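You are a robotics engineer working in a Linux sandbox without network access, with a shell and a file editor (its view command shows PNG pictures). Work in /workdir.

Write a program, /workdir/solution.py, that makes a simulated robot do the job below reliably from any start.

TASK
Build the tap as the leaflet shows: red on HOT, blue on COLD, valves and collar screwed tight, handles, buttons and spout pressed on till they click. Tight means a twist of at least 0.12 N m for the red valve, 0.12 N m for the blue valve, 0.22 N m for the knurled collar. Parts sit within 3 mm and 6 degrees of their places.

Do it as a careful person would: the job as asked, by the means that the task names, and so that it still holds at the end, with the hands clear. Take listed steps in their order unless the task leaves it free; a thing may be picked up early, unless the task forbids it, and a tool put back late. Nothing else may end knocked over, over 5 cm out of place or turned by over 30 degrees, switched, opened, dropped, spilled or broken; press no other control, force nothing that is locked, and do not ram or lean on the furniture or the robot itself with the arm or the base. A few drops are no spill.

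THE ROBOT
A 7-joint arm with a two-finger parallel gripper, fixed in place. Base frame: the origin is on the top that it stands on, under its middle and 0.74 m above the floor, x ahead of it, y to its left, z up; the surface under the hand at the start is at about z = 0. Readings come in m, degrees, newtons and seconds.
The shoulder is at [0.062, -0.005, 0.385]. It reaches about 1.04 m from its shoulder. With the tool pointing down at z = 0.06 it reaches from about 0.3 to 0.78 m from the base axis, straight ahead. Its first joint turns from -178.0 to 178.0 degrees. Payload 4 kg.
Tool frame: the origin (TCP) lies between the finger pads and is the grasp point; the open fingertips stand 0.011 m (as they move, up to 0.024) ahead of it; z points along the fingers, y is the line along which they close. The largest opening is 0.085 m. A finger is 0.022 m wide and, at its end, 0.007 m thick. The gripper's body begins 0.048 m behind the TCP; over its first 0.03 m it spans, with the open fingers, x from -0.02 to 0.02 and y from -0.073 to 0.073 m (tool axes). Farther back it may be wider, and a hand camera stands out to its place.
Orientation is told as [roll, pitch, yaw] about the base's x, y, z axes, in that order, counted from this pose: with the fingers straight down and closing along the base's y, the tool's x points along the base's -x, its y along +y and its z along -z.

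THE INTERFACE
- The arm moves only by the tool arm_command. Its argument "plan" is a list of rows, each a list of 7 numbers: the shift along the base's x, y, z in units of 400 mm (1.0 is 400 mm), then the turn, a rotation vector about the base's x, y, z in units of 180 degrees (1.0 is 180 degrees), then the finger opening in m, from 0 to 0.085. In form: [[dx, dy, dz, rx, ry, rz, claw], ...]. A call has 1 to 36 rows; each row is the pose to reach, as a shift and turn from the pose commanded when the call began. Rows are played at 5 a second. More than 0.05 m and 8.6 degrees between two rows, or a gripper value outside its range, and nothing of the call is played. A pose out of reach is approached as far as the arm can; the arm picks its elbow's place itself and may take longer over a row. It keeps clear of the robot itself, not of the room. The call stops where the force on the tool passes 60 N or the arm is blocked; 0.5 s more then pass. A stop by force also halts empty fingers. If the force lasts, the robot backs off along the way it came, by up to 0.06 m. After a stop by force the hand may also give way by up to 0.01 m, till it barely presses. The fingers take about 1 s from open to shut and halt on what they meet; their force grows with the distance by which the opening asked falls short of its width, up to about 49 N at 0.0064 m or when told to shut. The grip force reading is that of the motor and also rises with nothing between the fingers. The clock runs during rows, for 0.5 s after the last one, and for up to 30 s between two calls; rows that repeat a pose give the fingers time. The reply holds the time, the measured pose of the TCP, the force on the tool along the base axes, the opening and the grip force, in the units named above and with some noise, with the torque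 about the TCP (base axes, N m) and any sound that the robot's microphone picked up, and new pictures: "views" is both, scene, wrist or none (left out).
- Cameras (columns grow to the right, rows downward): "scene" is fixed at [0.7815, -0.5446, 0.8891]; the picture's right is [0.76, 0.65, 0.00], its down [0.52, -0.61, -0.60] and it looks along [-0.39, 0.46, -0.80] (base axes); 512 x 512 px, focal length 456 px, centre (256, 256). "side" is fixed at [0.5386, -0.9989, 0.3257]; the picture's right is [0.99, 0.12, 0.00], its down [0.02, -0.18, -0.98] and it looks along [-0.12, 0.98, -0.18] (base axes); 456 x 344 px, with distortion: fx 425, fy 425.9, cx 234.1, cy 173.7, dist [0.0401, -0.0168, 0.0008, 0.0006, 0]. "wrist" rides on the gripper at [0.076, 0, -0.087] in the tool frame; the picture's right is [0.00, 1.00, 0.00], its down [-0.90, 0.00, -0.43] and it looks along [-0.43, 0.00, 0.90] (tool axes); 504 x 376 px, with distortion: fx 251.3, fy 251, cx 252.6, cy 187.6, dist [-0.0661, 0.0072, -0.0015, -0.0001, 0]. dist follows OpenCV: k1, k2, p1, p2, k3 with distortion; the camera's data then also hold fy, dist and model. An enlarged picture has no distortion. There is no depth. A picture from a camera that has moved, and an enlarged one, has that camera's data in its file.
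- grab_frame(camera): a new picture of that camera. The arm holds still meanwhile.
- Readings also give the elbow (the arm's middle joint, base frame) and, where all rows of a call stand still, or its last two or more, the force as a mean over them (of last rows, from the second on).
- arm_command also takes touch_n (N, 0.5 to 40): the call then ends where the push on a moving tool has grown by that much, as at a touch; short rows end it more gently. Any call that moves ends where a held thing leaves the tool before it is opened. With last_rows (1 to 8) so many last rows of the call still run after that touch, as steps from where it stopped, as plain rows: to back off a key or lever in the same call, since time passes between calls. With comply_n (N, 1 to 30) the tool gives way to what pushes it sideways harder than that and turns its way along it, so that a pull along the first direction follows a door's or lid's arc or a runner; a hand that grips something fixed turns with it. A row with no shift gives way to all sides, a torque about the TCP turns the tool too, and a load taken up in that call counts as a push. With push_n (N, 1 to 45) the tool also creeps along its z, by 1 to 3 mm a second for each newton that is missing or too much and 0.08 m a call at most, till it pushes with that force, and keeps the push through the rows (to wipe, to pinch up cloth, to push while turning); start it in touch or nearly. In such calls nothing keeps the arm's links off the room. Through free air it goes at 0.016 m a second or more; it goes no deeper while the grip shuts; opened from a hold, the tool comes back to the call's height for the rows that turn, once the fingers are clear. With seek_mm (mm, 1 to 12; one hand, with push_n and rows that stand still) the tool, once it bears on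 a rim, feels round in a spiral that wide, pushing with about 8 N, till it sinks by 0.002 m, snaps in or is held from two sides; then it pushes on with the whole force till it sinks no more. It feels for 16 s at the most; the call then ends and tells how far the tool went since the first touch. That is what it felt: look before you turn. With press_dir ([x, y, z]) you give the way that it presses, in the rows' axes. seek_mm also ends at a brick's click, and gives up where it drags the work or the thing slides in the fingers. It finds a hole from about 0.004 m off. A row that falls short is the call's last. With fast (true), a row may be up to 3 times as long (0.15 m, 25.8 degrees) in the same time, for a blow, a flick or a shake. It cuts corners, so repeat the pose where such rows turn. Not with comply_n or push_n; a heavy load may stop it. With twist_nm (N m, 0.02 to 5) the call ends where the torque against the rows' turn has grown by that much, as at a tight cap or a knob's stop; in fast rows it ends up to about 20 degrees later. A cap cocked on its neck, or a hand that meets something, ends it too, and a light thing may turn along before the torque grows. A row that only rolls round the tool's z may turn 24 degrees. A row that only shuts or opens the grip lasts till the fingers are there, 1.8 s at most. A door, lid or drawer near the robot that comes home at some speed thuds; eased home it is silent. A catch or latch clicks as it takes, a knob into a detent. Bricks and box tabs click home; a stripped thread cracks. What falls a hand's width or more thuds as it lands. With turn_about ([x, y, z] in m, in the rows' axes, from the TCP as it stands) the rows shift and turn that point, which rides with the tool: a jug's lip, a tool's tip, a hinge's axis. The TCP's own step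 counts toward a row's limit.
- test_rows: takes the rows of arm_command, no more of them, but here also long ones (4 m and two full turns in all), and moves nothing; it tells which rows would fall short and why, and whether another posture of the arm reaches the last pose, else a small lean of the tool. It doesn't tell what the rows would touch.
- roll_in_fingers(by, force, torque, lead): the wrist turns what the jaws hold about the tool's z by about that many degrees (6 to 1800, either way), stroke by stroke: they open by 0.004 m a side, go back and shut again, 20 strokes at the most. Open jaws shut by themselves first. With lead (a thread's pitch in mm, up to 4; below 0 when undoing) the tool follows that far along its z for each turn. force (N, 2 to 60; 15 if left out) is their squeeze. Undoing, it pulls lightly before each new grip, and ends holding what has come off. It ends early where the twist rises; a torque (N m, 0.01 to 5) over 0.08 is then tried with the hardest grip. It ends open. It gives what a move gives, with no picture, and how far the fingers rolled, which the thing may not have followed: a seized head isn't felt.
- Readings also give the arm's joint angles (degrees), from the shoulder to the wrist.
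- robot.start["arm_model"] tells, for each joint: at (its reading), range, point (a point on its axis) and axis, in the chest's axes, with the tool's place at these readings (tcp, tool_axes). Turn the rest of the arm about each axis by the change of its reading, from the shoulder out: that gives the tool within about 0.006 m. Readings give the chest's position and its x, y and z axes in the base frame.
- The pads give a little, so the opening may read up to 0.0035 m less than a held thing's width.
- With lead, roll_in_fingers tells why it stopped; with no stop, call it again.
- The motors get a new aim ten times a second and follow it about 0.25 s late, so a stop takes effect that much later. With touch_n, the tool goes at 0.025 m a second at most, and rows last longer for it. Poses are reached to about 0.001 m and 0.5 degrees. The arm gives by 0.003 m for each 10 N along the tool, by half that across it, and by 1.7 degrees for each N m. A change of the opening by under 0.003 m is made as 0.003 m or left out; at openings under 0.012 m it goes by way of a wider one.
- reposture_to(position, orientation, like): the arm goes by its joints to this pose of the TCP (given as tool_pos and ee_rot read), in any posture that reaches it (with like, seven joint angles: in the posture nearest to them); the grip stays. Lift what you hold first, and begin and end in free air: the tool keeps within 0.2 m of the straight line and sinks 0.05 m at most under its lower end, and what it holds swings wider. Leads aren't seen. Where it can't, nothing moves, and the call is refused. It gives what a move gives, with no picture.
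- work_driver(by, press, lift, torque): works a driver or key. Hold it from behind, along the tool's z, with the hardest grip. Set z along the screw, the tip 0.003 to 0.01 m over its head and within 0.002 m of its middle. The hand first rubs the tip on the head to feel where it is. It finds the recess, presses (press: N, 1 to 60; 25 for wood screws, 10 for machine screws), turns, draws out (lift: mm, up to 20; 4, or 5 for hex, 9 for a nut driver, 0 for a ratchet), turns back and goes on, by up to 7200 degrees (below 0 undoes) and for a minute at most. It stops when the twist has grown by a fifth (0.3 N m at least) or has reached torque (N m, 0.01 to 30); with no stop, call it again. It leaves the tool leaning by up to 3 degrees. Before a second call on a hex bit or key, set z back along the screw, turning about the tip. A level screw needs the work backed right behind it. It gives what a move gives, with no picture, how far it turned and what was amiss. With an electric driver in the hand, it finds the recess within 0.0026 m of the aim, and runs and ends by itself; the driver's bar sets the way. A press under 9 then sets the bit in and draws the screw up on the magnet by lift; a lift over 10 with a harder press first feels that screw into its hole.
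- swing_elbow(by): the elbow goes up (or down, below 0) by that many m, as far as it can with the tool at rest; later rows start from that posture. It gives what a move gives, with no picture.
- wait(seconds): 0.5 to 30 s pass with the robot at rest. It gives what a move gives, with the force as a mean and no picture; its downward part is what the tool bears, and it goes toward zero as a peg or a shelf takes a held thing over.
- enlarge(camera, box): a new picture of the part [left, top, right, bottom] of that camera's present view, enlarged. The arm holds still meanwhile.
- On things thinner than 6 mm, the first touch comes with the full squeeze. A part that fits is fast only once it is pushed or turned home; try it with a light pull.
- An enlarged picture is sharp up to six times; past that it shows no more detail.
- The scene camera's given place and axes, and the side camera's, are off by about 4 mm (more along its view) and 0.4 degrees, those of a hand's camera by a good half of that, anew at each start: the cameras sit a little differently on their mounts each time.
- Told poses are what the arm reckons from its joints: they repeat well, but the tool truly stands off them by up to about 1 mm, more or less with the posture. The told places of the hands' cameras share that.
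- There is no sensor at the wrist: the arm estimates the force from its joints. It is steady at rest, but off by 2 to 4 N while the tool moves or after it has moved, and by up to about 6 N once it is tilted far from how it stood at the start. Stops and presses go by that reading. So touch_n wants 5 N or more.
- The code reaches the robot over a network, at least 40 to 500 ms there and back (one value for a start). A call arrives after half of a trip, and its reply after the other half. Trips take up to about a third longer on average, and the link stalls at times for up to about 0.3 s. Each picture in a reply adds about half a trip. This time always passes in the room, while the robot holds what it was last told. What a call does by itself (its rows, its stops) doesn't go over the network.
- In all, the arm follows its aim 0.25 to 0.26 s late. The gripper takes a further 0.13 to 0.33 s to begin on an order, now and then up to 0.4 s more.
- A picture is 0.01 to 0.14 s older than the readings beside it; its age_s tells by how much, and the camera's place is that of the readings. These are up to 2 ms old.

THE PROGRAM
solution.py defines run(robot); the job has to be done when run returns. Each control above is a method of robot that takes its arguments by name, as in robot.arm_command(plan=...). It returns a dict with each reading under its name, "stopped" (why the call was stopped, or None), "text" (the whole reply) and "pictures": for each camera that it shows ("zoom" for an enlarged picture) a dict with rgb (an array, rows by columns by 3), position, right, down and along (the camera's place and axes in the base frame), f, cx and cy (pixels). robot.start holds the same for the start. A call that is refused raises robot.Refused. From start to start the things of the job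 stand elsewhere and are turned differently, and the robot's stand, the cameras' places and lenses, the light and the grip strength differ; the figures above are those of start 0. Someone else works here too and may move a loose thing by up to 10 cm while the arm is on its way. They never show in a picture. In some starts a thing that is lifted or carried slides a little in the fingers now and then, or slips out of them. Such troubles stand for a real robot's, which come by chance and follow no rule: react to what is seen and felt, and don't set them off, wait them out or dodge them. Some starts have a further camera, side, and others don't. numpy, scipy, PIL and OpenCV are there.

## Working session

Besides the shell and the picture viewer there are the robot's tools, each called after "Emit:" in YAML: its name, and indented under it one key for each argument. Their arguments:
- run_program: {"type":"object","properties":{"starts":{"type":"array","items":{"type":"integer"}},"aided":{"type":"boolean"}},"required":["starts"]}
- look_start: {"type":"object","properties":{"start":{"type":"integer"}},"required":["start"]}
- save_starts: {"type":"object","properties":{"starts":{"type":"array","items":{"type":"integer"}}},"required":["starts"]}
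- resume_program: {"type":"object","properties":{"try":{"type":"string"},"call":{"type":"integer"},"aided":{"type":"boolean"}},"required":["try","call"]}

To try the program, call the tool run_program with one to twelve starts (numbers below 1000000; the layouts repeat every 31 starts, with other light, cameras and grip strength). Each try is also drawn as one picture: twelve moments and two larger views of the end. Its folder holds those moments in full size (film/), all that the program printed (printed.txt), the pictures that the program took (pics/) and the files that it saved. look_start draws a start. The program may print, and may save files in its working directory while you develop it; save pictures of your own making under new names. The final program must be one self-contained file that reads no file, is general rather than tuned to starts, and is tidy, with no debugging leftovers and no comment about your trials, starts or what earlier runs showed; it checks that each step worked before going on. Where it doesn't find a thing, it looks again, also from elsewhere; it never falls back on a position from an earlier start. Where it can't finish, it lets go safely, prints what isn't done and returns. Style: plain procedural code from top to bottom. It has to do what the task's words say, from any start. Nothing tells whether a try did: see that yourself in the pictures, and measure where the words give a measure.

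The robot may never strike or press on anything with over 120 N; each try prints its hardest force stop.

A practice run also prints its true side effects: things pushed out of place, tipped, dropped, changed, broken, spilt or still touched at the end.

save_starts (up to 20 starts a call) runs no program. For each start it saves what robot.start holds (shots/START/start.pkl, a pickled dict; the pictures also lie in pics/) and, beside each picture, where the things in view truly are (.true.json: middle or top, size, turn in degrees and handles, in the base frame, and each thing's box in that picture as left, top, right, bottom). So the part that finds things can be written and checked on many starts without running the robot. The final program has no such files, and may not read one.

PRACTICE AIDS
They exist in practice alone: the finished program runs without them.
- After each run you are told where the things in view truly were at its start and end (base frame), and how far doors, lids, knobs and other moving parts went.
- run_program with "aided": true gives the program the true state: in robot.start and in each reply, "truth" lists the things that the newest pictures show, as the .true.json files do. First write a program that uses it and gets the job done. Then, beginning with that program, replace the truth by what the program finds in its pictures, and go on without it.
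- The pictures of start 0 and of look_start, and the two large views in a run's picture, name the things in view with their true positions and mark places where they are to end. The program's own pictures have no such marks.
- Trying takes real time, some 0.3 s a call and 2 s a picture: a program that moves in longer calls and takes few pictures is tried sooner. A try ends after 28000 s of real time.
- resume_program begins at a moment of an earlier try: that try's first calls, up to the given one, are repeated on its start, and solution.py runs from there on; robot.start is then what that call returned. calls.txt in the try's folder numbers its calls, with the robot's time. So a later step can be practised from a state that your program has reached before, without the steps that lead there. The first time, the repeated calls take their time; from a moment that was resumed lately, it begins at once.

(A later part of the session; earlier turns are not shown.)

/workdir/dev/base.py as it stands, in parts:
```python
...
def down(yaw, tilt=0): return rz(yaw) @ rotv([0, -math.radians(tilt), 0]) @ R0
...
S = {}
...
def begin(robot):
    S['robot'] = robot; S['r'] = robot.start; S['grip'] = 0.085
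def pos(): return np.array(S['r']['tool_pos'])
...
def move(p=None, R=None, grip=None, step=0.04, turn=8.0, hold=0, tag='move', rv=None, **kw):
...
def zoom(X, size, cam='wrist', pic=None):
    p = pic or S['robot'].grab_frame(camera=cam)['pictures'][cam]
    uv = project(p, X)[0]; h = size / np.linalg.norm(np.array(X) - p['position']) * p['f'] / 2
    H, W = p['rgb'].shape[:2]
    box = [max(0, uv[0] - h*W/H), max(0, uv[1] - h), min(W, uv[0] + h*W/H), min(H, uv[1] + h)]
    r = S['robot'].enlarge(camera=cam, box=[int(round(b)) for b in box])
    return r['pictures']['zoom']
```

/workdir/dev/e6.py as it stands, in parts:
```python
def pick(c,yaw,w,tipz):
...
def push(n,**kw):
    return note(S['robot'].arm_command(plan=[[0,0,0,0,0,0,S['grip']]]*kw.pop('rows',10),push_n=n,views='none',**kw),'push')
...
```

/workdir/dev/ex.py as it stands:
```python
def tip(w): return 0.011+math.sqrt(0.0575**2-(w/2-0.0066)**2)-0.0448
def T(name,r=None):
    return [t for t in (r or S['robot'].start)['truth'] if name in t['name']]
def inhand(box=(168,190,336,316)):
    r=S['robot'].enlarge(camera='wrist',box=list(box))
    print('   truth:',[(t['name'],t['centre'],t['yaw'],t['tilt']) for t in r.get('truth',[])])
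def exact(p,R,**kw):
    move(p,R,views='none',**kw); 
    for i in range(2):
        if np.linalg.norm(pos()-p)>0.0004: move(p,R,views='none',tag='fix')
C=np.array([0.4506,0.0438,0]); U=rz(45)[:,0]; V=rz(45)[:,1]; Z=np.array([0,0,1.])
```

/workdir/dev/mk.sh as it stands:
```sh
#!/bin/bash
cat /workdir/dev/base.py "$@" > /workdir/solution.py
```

View /tmp/a.png

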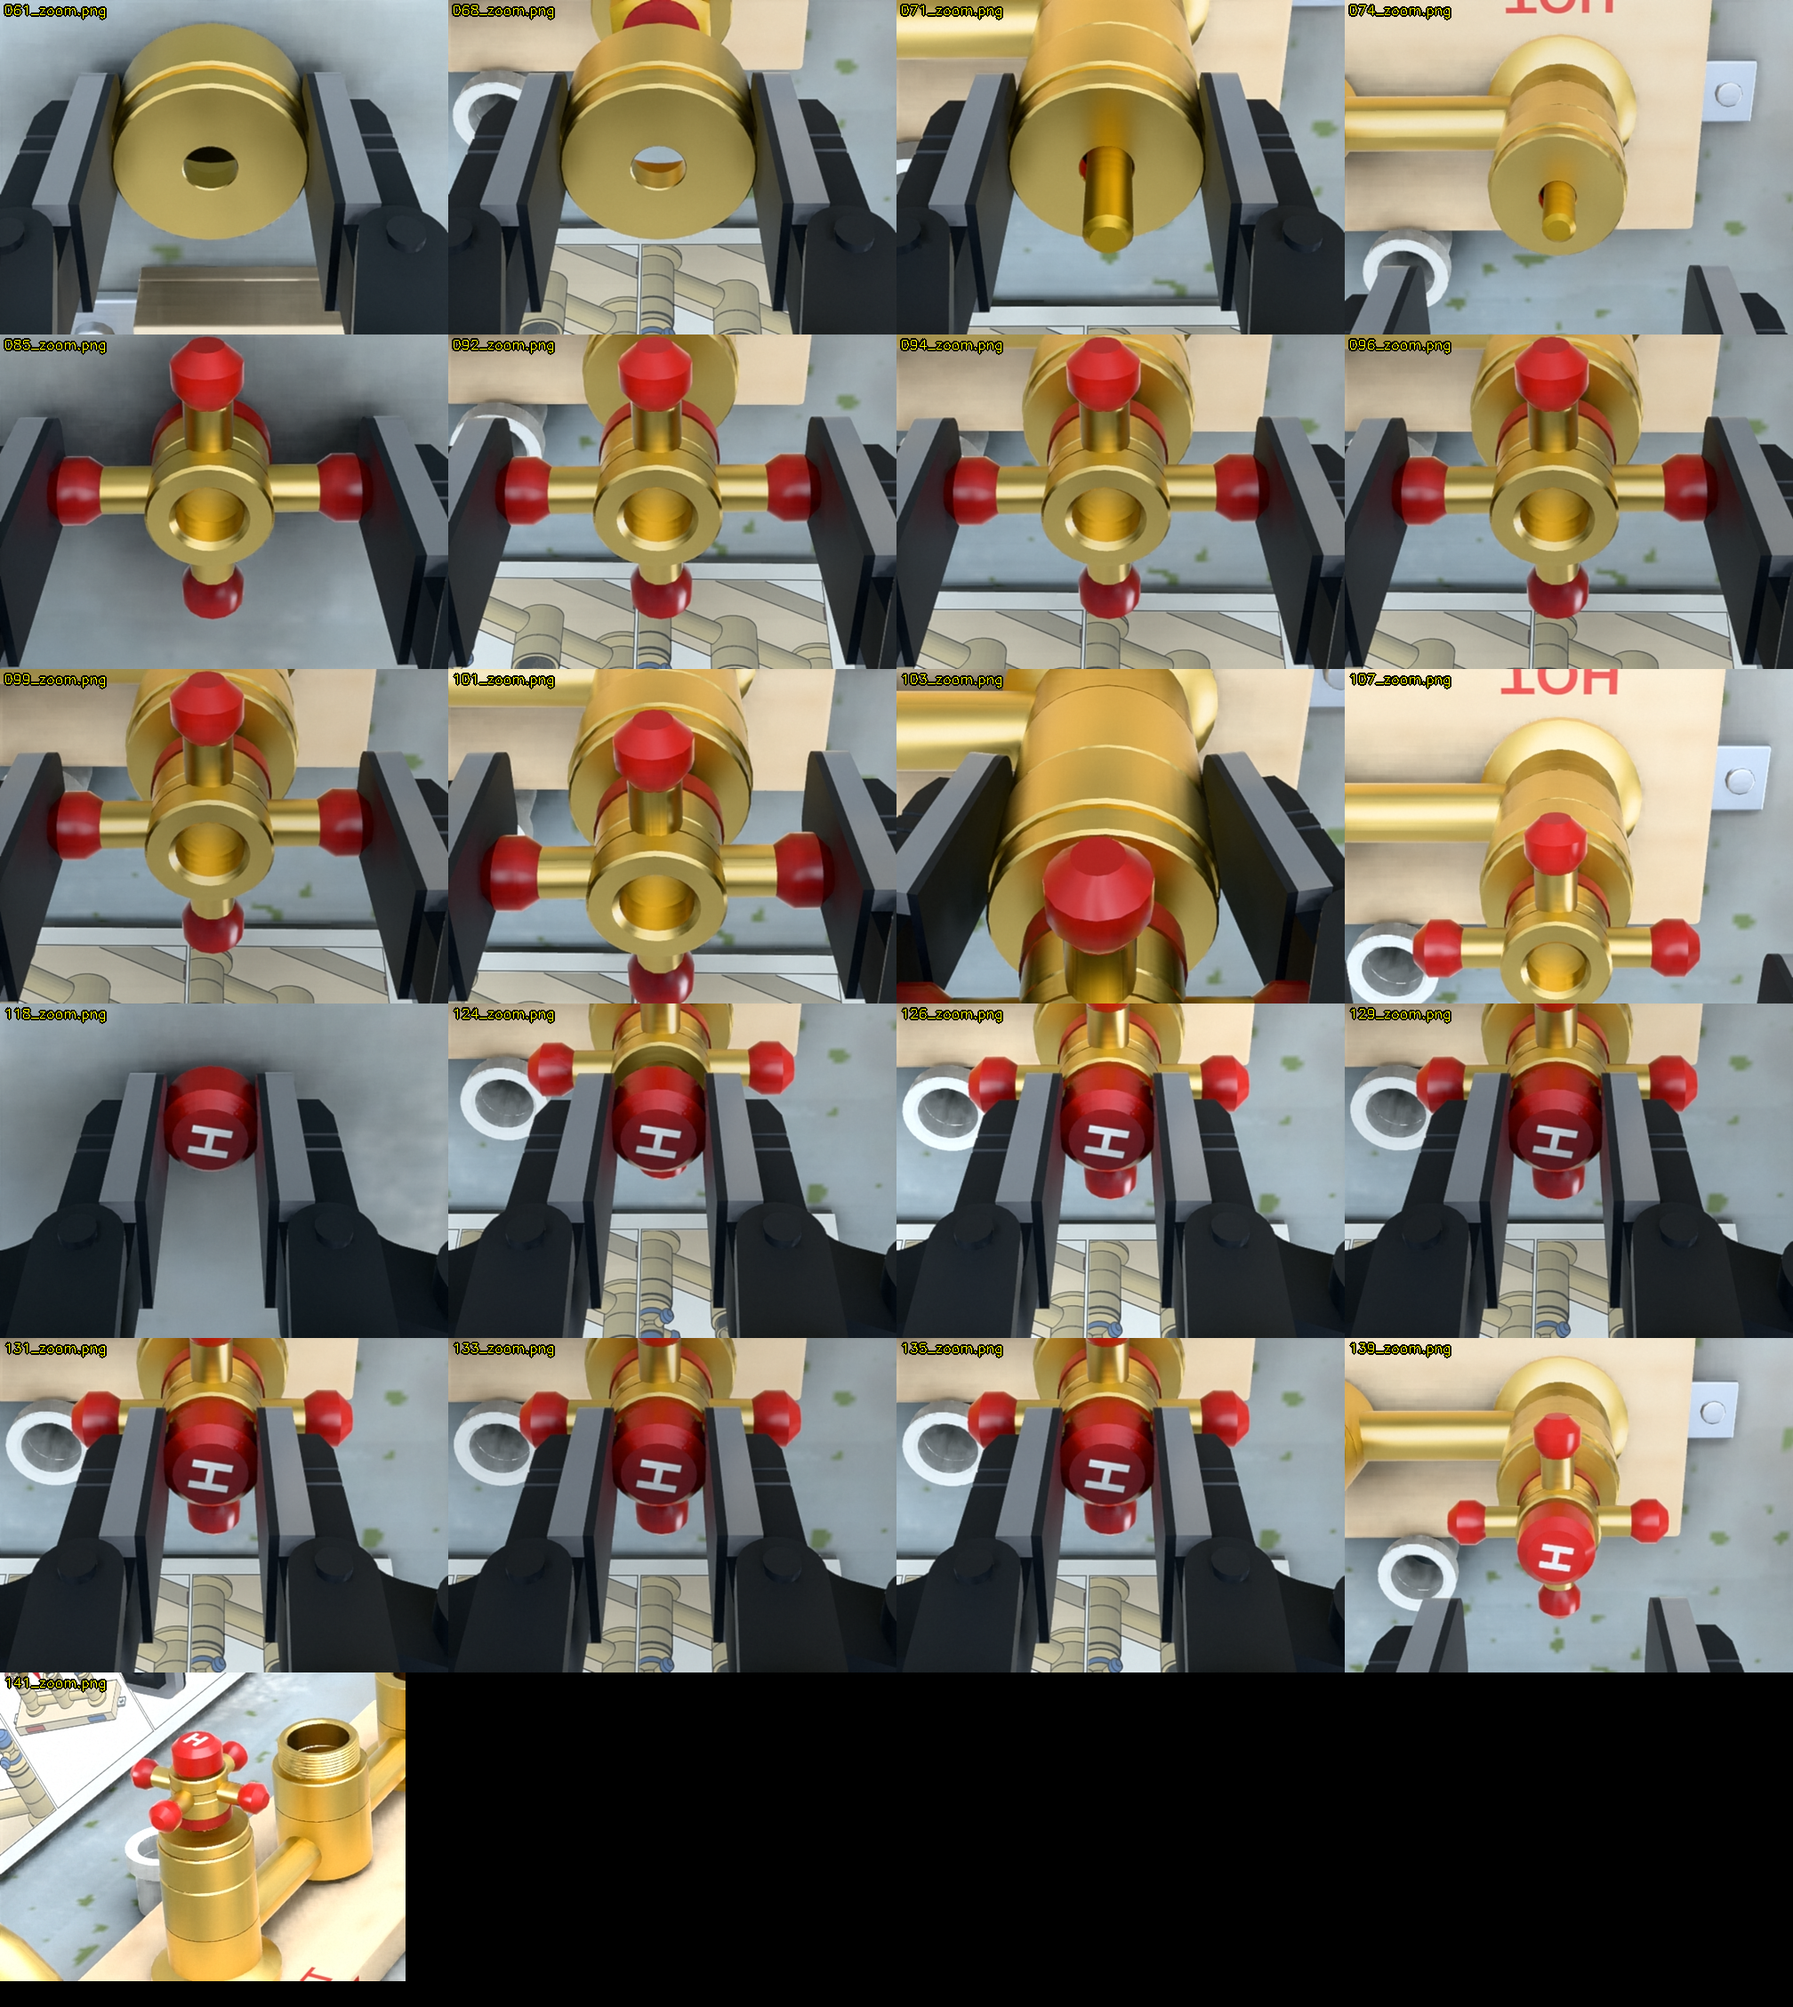

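```bash
cd /workdir/dev && sed -n '1,13p' e6.py | sed '/^def run/,$d' >> ex.py && cat > e7.py <<'EOF'
def run(robot):
    begin(robot); S['grip']=0.035
    t0=time.time()
    H=np.array([0.3886,-0.0214,0]); M=H+0.09*U
    move(grip=0,views='none')
    exact(H+Z*0.16,down(135))
    move(H+Z*0.14,step=0.002,touch_n=6,views='none',tag='button')
    for n in (10,20,40):
        push(n,rows=5); inhand()
    move(pos()+Z*0.05,views='none'); inhand((168,120,336,246))
    # liner
    h=pick([0.386,0.066],135,0.032,0.022)
    move(M+Z*0.2,down(135),views='none')
    exact(M+Z*(h+0.088),down(135)); inhand()
    move(M+Z*(h+0.05),step=0.002,touch_n=6,views='none',tag='liner'); print('bottom',pos()[2]-h); inhand()
    push(15,rows=5); print('bottom',pos()[2]-h)
    move(grip=0.045,views='none'); move(pos()+Z*0.06,views='none'); inhand((168,120,336,246))
    # collar
    h=pick([0.707,0.303],200,0.043,0.006)
    move(M+Z*0.2,down(135),views='none')
    exact(M+Z*(h+0.096),down(135)); inhand()
    move(M+Z*(h+0.06),step=0.002,touch_n=6,views='none',tag='collar'); print('bottom',pos()[2]-h); inhand()
    zoom(M+Z*0.09,0.12,'side')
    print('real',time.time()-t0)
EOF
./mk.sh ex.py e7.py; tail -3 ../runs/008_start2/calls.txt
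```

```text
118 257.2 s enlarge
119 257.5 s grab_frame
120 257.9 s enlarge
```

```bash
cd /workdir; ls; ls dev runs; cat dev/base.py; cat dev/ex.py; cat dev/e7.py
```

```text
dev
pics
runs
shots
solution.py
start0
dev:
ba0.py
ba1.py
base.py
cal0.npy
e1.py
e2.py
e3.py
e4.py
e5.py
e6.py
e7.py
edg.py
ex.py
mk.sh
pr.py
prof.py
tr.py
ut.py
zz.py

runs:
002_start0
003_start0
004_start0
005_start0
006_start2
007_start2
008_start2
import math, pickle, time
import numpy as np, cv2
from scipy.spatial.transform import Rotation as Rot
R0 = np.diag([-1.0, 1.0, -1.0])
def rotv(v): return Rot.from_rotvec(np.asarray(v, float)).as_matrix()
def rz(d): return rotv([0, 0, math.radians(d)])
def tool_R(r): return Rot.from_euler('xyz', r['ee_rot'], degrees=True).as_matrix() @ R0
def down(yaw, tilt=0): return rz(yaw) @ rotv([0, -math.radians(tilt), 0]) @ R0
def cam_R(p): return np.array([p['right'], p['down'], p['along']], float).T
def cam_K(p): return np.array([[p['f'], 0, p['cx']], [0, p.get('fy', p['f']), p['cy']], [0, 0, 1.0]])
def project(p, X):
    X = np.atleast_2d(np.asarray(X, float))
    c = (X - np.array(p['position'])) @ cam_R(p)
    x, y = c[:, 0] / c[:, 2], c[:, 1] / c[:, 2]
    if p.get('dist') is not None:
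        k1, k2, p1, p2, k3 = p['dist']; r2 = x*x + y*y
        g = 1 + k1*r2 + k2*r2*r2 + k3*r2**3
        x, y = x*g + 2*p1*x*y + p2*(r2 + 2*x*x), y*g + p1*(r2 + 2*y*y) + 2*p2*x*y
    return np.stack([p['f']*x + p['cx'], p.get('fy', p['f'])*y + p['cy']], 1)
def rays(p, uv):
    uv = np.atleast_2d(np.asarray(uv, float))
    d = np.array(p['dist'], float) if p.get('dist') is not None else np.zeros(5)
    n = cv2.undistortPointsIter(uv[:, None], cam_K(p), d, None, None, (3, 30, 1e-9))[:, 0]
    v = np.c_[n, np.ones(len(n))] @ cam_R(p).T
    return v / np.linalg.norm(v, axis=1)[:, None]
def on_plane(p, uv, z):
    v = rays(p, uv); o = np.array(p['position'])
    return o + v * ((z - o[2]) / v[:, 2])[:, None]
def triang(obs):
    A = np.zeros((3, 3)); b = np.zeros(3)
    for p, uv in obs:
        v = rays(p, uv)[0]; M = np.eye(3) - np.outer(v, v); A += M; b += M @ np.array(p['position'])
    return np.linalg.solve(A, b)
S = {}
def note(r, tag=''):
    S['r'] = r
    print(tag, 't=%.1f' % r['time'], r['tool_pos'], r['ee_rot'], 'F', r['force'], 'T', r['ft_torque'], 'w', r['gripper_width'], r['finger_force'], 'J', r['joint angles'], r['stopped'] or '')
    extra = [l for l in r['text'].split('\n') if l.split(':')[0] not in ('time','tool_pos','ee_rot','force','ft_torque','gripper_width','finger_force','joint angles','elbow','chest position','chest axes')]
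    if extra: print('     >>', ' | '.join(extra))
    return r
def begin(robot):
    S['robot'] = robot; S['r'] = robot.start; S['grip'] = 0.085
def pos(): return np.array(S['r']['tool_pos'])
def ori(): return tool_R(S['r'])
def move(p=None, R=None, grip=None, step=0.04, turn=8.0, hold=0, tag='move', rv=None, **kw):
    if grip is not None: S['grip'] = grip
    d = np.zeros(3) if p is None else np.asarray(p, float) - pos()
    if rv is None:
        rv = np.zeros(3) if R is None else Rot.from_matrix(R @ ori().T).as_rotvec()
    n = max(1, math.ceil(np.linalg.norm(d) / step), math.ceil(np.degrees(np.linalg.norm(rv)) / turn))
    done = 0
    while done < n:
        m = min(36 - hold, n - done)
        rows = [list(d * k / n / 0.4) + list(rv * k / n / math.pi) + [S['grip']] for k in range(1, m + 1)]
        done += m
        if done == n: rows += [rows[-1]] * hold
        r = note(S['robot'].arm_command(plan=rows, **kw), tag)
        if r['stopped']: break
    return r
def zoom(X, size, cam='wrist', pic=None):
    p = pic or S['robot'].grab_frame(camera=cam)['pictures'][cam]
    uv = project(p, X)[0]; h = size / np.linalg.norm(np.array(X) - p['position']) * p['f'] / 2
    H, W = p['rgb'].shape[:2]
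    box = [max(0, uv[0] - h*W/H), max(0, uv[1] - h), min(W, uv[0] + h*W/H), min(H, uv[1] + h)]
    r = S['robot'].enlarge(camera=cam, box=[int(round(b)) for b in box])
    return r['pictures']['zoom']
def tip(w): return 0.011+math.sqrt(0.0575**2-(w/2-0.0066)**2)-0.0448
def T(name,r=None):
    return [t for t in (r or S['robot'].start)['truth'] if name in t['name']]
def inhand(box=(168,190,336,316)):
    r=S['robot'].enlarge(camera='wrist',box=list(box))
    print('   truth:',[(t['name'],t['centre'],t['yaw'],t['tilt']) for t in r.get('truth',[])])
def exact(p,R,**kw):
    move(p,R,views='none',**kw); 
    for i in range(2):
        if np.linalg.norm(pos()-p)>0.0004: move(p,R,views='none',tag='fix')
C=np.array([0.4506,0.0438,0]); U=rz(45)[:,0]; V=rz(45)[:,1]; Z=np.array([0,0,1.])
def pick(c,yaw,w,tipz):
    R=down(yaw); g=np.array([c[0],c[1],tipz+tip(w)])
    move([*pos()[:2],0.2],views='none',grip=min(0.085,w+0.016))
    move([*c[:2],0.2],R,views='none')
    exact(g+Z*0.04,R)
    exact(g,R,step=0.02)
    move(grip=0.0,views='none'); inhand()
    move(g*[1,1,0]+Z*0.2,views='none')
    return g[2]
def push(n,**kw):
    return note(S['robot'].arm_command(plan=[[0,0,0,0,0,0,S['grip']]]*kw.pop('rows',10),push_n=n,views='none',**kw),'push')
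def run(robot):
    begin(robot); S['grip']=0.035
    t0=time.time()
    H=np.array([0.3886,-0.0214,0]); M=H+0.09*U
    move(grip=0,views='none')
    exact(H+Z*0.16,down(135))
    move(H+Z*0.14,step=0.002,touch_n=6,views='none',tag='button')
    for n in (10,20,40):
        push(n,rows=5); inhand()
    move(pos()+Z*0.05,views='none'); inhand((168,120,336,246))
    # liner
    h=pick([0.386,0.066],135,0.032,0.022)
    move(M+Z*0.2,down(135),views='none')
    exact(M+Z*(h+0.088),down(135)); inhand()
    move(M+Z*(h+0.05),step=0.002,touch_n=6,views='none',tag='liner'); print('bottom',pos()[2]-h); inhand()
    push(15,rows=5); print('bottom',pos()[2]-h)
    move(grip=0.045,views='none'); move(pos()+Z*0.06,views='none'); inhand((168,120,336,246))
    # collar
    h=pick([0.707,0.303],200,0.043,0.006)
    move(M+Z*0.2,down(135),views='none')
    exact(M+Z*(h+0.096),down(135)); inhand()
    move(M+Z*(h+0.06),step=0.002,touch_n=6,views='none',tag='collar'); print('bottom',pos()[2]-h); inhand()
    zoom(M+Z*0.09,0.12,'side')
    print('real',time.time()-t0)
```

```bash
cd /workdir; cat dev/ut.py dev/edg.py dev/tr.py dev/ba1.py dev/pr.py dev/zz.py dev/mk.sh
```

```text
import json, glob, numpy as np, cv2
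from PIL import Image
from base import *
def load(f):
    p=json.load(open(f.replace('.png','.json'))); p['rgb']=np.array(Image.open(f).convert('RGB')); return p
def montage(ims,out,cols=3,scale=1,labels=None):
    ims=[cv2.resize(i,None,fx=scale,fy=scale,interpolation=cv2.INTER_CUBIC if scale>1 else cv2.INTER_AREA) if scale!=1 else i.copy() for i in ims]
    h=max(i.shape[0] for i in ims); w=max(i.shape[1] for i in ims)
    rows=(len(ims)+cols-1)//cols
    M=np.zeros((rows*h,cols*w,3),np.uint8)
    for k,i in enumerate(ims):
        if labels is not None:
            i=np.ascontiguousarray(i); cv2.putText(i,str(labels[k]),(4,16),0,0.5,(0,0,0),3); cv2.putText(i,str(labels[k]),(4,16),0,0.5,(255,255,0),1)
        M[(k//cols)*h:(k//cols)*h+i.shape[0],(k%cols)*w:(k%cols)*w+i.shape[1]]=i
    Image.fromarray(M).save(out)
from base import *
from scipy.spatial import cKDTree
from scipy.optimize import least_squares
def edgels(rgb, sigma=1.0, low=3.0):
    im = cv2.GaussianBlur(rgb.astype(np.float32), (0, 0), sigma)
    gx = cv2.Sobel(im, cv2.CV_32F, 1, 0) / 8; gy = cv2.Sobel(im, cv2.CV_32F, 0, 1) / 8
    a, b, c = (gx*gx).sum(2), (gy*gy).sum(2), (gx*gy).sum(2)
    th = 0.5*np.arctan2(2*c, a-b)
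    mag = np.sqrt(0.5*(a+b+np.sqrt((a-b)**2+4*c*c)))
    H, W = mag.shape
    U, V = np.meshgrid(np.arange(W, dtype=np.float32), np.arange(H, dtype=np.float32))
    nx, ny = np.cos(th), np.sin(th)
    f = cv2.remap(mag, U+nx, V+ny, cv2.INTER_LINEAR, borderMode=cv2.BORDER_REPLICATE)
    k = cv2.remap(mag, U-nx, V-ny, cv2.INTER_LINEAR, borderMode=cv2.BORDER_REPLICATE)
    m = (mag > low) & (mag >= f) & (mag > k)
    m[:2]=m[-2:]=False; m[:,:2]=m[:,-2:]=False
    t = 0.5*(k[m]-f[m])/(k[m]+f[m]-2*mag[m]-1e-9)
    n = np.stack([nx[m], ny[m]], 1)
    return np.stack([U[m], V[m]], 1)+0.5+n*t[:, None], n, mag[m]
def ring(r, z, c=(0,0), n=200):
    a = np.linspace(0, 2*np.pi, n, endpoint=False)
    return np.c_[c[0]+r*np.cos(a), c[1]+r*np.sin(a), np.full(n, z)]
def corrected(p, x):
    """camera moved by x[:3] (m) and turned by x[3:6] (rad) in its own axes"""
    R = cam_R(p); q = dict(p); q['position'] = np.array(p['position']) + R @ x[:3]
    R = R @ rotv(x[3:6]); q['right'], q['down'], q['along'] = R.T
    return q
def rectify(p, c, z, half, res):
    g = np.arange(-half, half, res)+res/2
    X, Y = np.meshgrid(c[0]+g, c[1]-g)
    uv = project(p, np.c_[X.ravel(), Y.ravel(), np.full(X.size, z)]).astype(np.float32)-0.5
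    return cv2.remap(p['rgb'], uv[:,0].reshape(X.shape), uv[:,1].reshape(X.shape), cv2.INTER_LINEAR)
def plane_view(p, o, ex, ey, xr, yr, res, grid=0.01):
    gx=np.arange(xr[0],xr[1],res)+res/2; gy=np.arange(yr[1],yr[0],-res)-res/2
    X,Y=np.meshgrid(gx,gy)
    W=np.array(o)+X.reshape(-1,1)*np.array(ex)+Y.reshape(-1,1)*np.array(ey)
    uv=project(p,W).astype(np.float32)-.5
    im=cv2.remap(p['rgb'],uv[:,0].reshape(X.shape),uv[:,1].reshape(X.shape),cv2.INTER_CUBIC)
    ov=im.copy()
    for k in range(math.ceil(xr[0]/grid),math.floor(xr[1]/grid)+1):
        x=int(round((k*grid-xr[0])/res-.5)); cv2.line(ov,(x,0),(x,im.shape[0]),(0,255,255),1); cv2.putText(im,'%g'%round(k*grid*1000),(x+2,im.shape[0]-4),0,0.4,(255,0,255),1);cv2.putText(ov,'%g'%round(k*grid*1000),(x+2,im.shape[0]-4),0,0.4,(255,0,255),1)
    for k in range(math.ceil(yr[0]/grid),math.floor(yr[1]/grid)+1):
        y=int(round((yr[1]-k*grid)/res-.5)); cv2.line(ov,(0,y),(im.shape[1],y),(0,255,255),1); cv2.putText(im,'%g'%round(k*grid*1000),(2,y-2),0,0.4,(255,0,255),1);cv2.putText(ov,'%g'%round(k*grid*1000),(2,y-2),0,0.4,(255,0,255),1)
    return cv2.addWeighted(im,0.6,ov,0.4,0)
from ut import *
def truth(i):
    T={}
    for c in ['scene','wrist','side']:
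        try:
            for t in json.load(open(f'/workdir/shots/{i}/pics/000_{c}.true.json'))['things']:
                T[(t['name'],tuple(t['centre']))]=t
        except FileNotFoundError: pass
    return list(T.values())
def start(i): return pickle.load(open(f'/workdir/shots/{i}/start.pkl','rb'))
def tap_guess(i):
    sp=[t for t in truth(i) if 'swan' in t['name']][0]
    R=rz(sp['yaw']); return np.array([*sp['centre'][:2],0])+R@[0.25,0.0055,0],R
from ut import *
from edg import *
import itertools
fs=sorted(glob.glob('../runs/005_start0/pics/*zoom*.png'))
P=[load(f) for f in fs]
E=[edgels(p['rgb'],low=6) for p in P]
C=np.array([0.5044,-0.0615]); u=np.array([1,-1])/math.sqrt(2)
def centre(p,e,n,c0,z,radii,span,step):
    X=on_plane(p,e,z)[:,:2]
    X2=on_plane(p,e+np.c_[-n[:,1],n[:,0]],z)[:,:2]; T=X2-X; T/=np.linalg.norm(T,axis=1)[:,None]
    N=np.c_[-T[:,1],T[:,0]]
    V=np.concatenate([X+s*r*N for r in radii for s in (1,-1)])-c0
    g=np.arange(-span,span,step)
    H=np.histogram2d(V[:,0],V[:,1],[g,g])[0]; H=cv2.GaussianBlur(H,(0,0),0.0005/step)
    i,j=np.unravel_index(H.argmax(),H.shape); c=c0+[g[i]+step/2,g[j]+step/2]
    return c,X,T
x=np.array([0,0,0,0,0,0,.5044,-.0615,-np.pi/4,.090,.070,.083])
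for it in range(3):
    cs=[]
    for i,(p,(e,n,m)) in enumerate(zip(P,E)):
        k=i%3-1; z=x[10] if k else x[11]; q=corrected(p,x[:6])
        c0=np.array([x[6]+k*x[9]*np.cos(x[8]),x[7]+k*x[9]*np.sin(x[8])])
        c,X,T=centre(q,e,n,c0,z,[0.0112,0.018] if k else [0.014,0.0162],0.012 if it==0 else 0.002,1e-4)
        best=None
        near=np.linalg.norm(X-c,axis=1)<0.02; X=X[near];T=T[near]
        for d in itertools.product(np.arange(-4e-4,4.1e-4,0.5e-4),repeat=2):
            v=X-c-d; r=np.linalg.norm(v,axis=1); ok=(np.abs((v*T).sum(1))<0.15*r)
            h=np.histogram(r[ok],np.arange(0.005,0.02,1e-4))[0].astype(float); h=np.convolve(h,[1,2,1],'same')
            s=(h**2).sum()
            if best is None or s>best[0]: best=(s,c+d,h)
        h=best[2]; pk=[(round(5.05+0.1*k,2),int(h[k])) for k in range(1,len(h)-1) if h[k]>h[k-1] and h[k]>=h[k+1] and h[k]>150]
        if it==2: print(i,((best[1]-c0)*1000).round(2),pk)
        cs.append(project(q,[*best[1],z])[0])
    def res(x):
        out=[]
        for i,p in enumerate(P):
            q=corrected(p,x[:6]); k=i%3-1
            X=np.array([x[6]+k*x[9]*np.cos(x[8]),x[7]+k*x[9]*np.sin(x[8]),x[10] if k else x[11]])
            out+=list(project(q,X)[0]-cs[i])
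        return np.r_[out,x[:3]/0.0025*0.5,x[3:6]/0.0045*0.5]
    s=least_squares(res,x,x_scale=1e-3,loss='soft_l1'); x=s.x
    print(s.x.round(5),np.degrees(s.x[8]),s.fun.std())
np.save('cal0.npy',s.x[:6])
import sys,re,ast
name=sys.argv[2:] 
for l in open(sys.argv[1]+'/printed.txt'):
    l=l.rstrip()
    if l.startswith('   truth:'):
        print('      T',[t for t in ast.literal_eval(l[10:]) if any(n in t[0] for n in name)])
    elif l.startswith("[{'name"): pass
    else:
        l=re.sub(r"joints allow a turn about the tool's z of: \[[^\]]*\]( \| )?",'',l)
        if l.strip()!='>>': print(l[:330])
import sys
from ut import *
fs=sorted(glob.glob(sys.argv[1]+'/pics/*zoom*.png'))
if len(sys.argv)>2: fs=fs[eval('slice(%s)'%sys.argv[2])]
montage([load(f)['rgb'] for f in fs],'/tmp/a.png',4,1,labels=[f[-12:] for f in fs])
#!/bin/bash
cat /workdir/dev/base.py "$@" > /workdir/solution.py
```

Emit:
resume_program:
  try: "008_start2"
  call: 120
  aided: true

```text
start 2: the program ran to its end; ended at 322 s after 52 calls; force stops 0; side effects: mixer collar is still touched; picture: runs/009_start2/film.png
truly, at the start (base frame, m): valve shroud middle [0.7, 0.107, 0.01], turned 97.0 degrees; valve shroud middle [0.498, -0.183, 0.01], turned -170.0 degrees; white spout liner middle [0.386, 0.066, 0.016], turned -62.0 degrees; red valve middle [0.543, -0.238, 0.012], turned -87.0 degrees; red cross handle middle [0.74, 0.192, 0.011], turned -132.0 degrees; red index button middle [0.609, 0.249, 0.008], turned -55.0 degrees; blue valve middle [0.526, -0.017, 0.012], turned -66.0 degrees; blue cross handle middle [0.797, 0.028, 0.011], turned 121.0 degrees; blue index button middle [0.567, -0.088, 0.008], turned -7.0 degrees; knurled collar middle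 [0.707, 0.303, 0.012], turned 105.0 degrees; swan neck spout middle [0.278, -0.137, 0.081], turned 45.0 degrees; leaflet middle [0.317, 0.24, 0.133], turned 45.0 degrees
truly, at the end (base frame, m): valve shroud middle [0.7, 0.107, 0.01], turned 97.0 degrees; valve shroud middle [0.389, -0.021, 0.08], turned -171.0 degrees; white spout liner middle [0.453, 0.043, 0.091], turned -61.0 degrees; red cross handle middle [0.389, -0.021, 0.104], turned -135.0 degrees; red index button middle [0.389, -0.021, 0.118], turned -55.0 degrees; blue valve middle [0.526, -0.017, 0.012], turned -66.0 degrees; blue cross handle middle [0.797, 0.028, 0.011], turned 121.0 degrees; blue index button middle [0.567, -0.088, 0.008], turned -7.0 degrees; knurled collar middle [0.452, 0.043, 0.098], turned 40.0 degrees; swan neck spout middle [0.278, -0.137, 0.081], turned 45.0 degrees; leaflet middle [0.317, 0.24, 0.133], turned 45.0 degrees
34.9] F [-0.2, 0.4, -0.5] T [-0.02, -0.02, -0.13] w 0.0429 39.6 J [15.1, 38.1, 12.6, 116.7, -16.8, 26.9, -35.1] 
     >> joints allow a turn about the tool's z of: [190.0, -290.0]
fix t=317.9 [0.4523, 0.0418, 0.1243] [0.1, 0.1, 134.9] F [-0.4, 0.4, -0.7] T [-0.06, 0.0, -0.12] w 0.0429 40.4 J [14.9, 38.1, 12.6, 116.8, -16.8, 26.8, -35.0] 
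     >> joints allow a turn about the tool's z of: [190.0, -290.0]
fix t=318.9 [0.4523, 0.0427, 0.1236] [-0.1, -0.3, 135.5] F [0.2, 0.3, -1.1] T [-0.06, 0.14, -0.15] w 0.0429 39.1 J [14.3, 38.2, 11.9, 116.7, -17.0, 26.8, -34.2] 
     >> joints allow a turn about the tool's z of: [190.0, -290.0]
   truth: [('valve shroud', [0.7, 0.107, 0.01], 97.0, 0), ('valve shroud', [0.389, -0.021, 0.08], -171.0, 0), ('white spout liner', [0.453, 0.043, 0.091], -61.0, 0), ('red valve', [0.389, -0.021, 0.078], -133.0, 0), ('red cross handle', [0.389, -0.021, 0.104], -135.0, 0), ('red index button', [0.389, -0.021, 0.118], -55.0, 0), ('blue valve', [0.526, -0.017, 0.012], -66.0, 90), ('blue cross handle', [0.797, 0.028, 0.011], 121.0, 0), ('blue index button', [0.567, -0.088, 0.008], -7.0, 0), ('knurled collar', [0.452, 0.044, 0.108], 40.0, 0), ('swan neck spout', [0.278, -0.137, 0.081], 45.0, 3), ('leaflet', [0.317, 0.24, 0.133], 45.0, 0)]
collar t=321.4 [0.4516, 0.0425, 0.1143] [-0.1, -0.2, 135.4] F [-0.4, 1.0, 1.3] T [-0.3, 0.18, 0.04] w 0.0429 39.6 J [13.8, 39.4, 11.3, 117.0, -17.5, 25.3, -33.8] stopped in row 7: the force on the tool changed by as much as was asked; the commanded pose now lies on the row's line, as far along as the tool got
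     >> joints allow a turn about the tool's z of: [190.0, -290.0] | stopped in row 7: the force on the tool changed by as much as was asked; the commanded pose now lies on the row's line, as far along as the tool got
bottom 0.08656406568716071
   truth: [('valve shroud', [0.7, 0.107, 0.01], 97.0, 0), ('valve shroud', [0.389, -0.021, 0.08], -171.0, 0), ('white spout liner', [0.453, 0.043, 0.091], -61.0, 0), ('red valve', [0.389, -0.021, 0.078], -133.0, 0), ('red cross handle', [0.389, -0.021, 0.104], -135.0, 0), ('red index button', [0.389, -0.021, 0.118], -55.0, 0), ('blue valve', [0.526, -0.017, 0.012], -66.0, 90), ('blue cross handle', [0.797, 0.028, 0.011], 121.0, 0), ('blue index button', [0.567, -0.088, 0.008], -7.0, 0), ('knurled collar', [0.452, 0.043, 0.098], 40.0, 0), ('swan neck spout', [0.278, -0.137, 0.081], 45.0, 3), ('leaflet', [0.317, 0.24, 0.133], 45.0, 0)]
real 45.624252796173096
```

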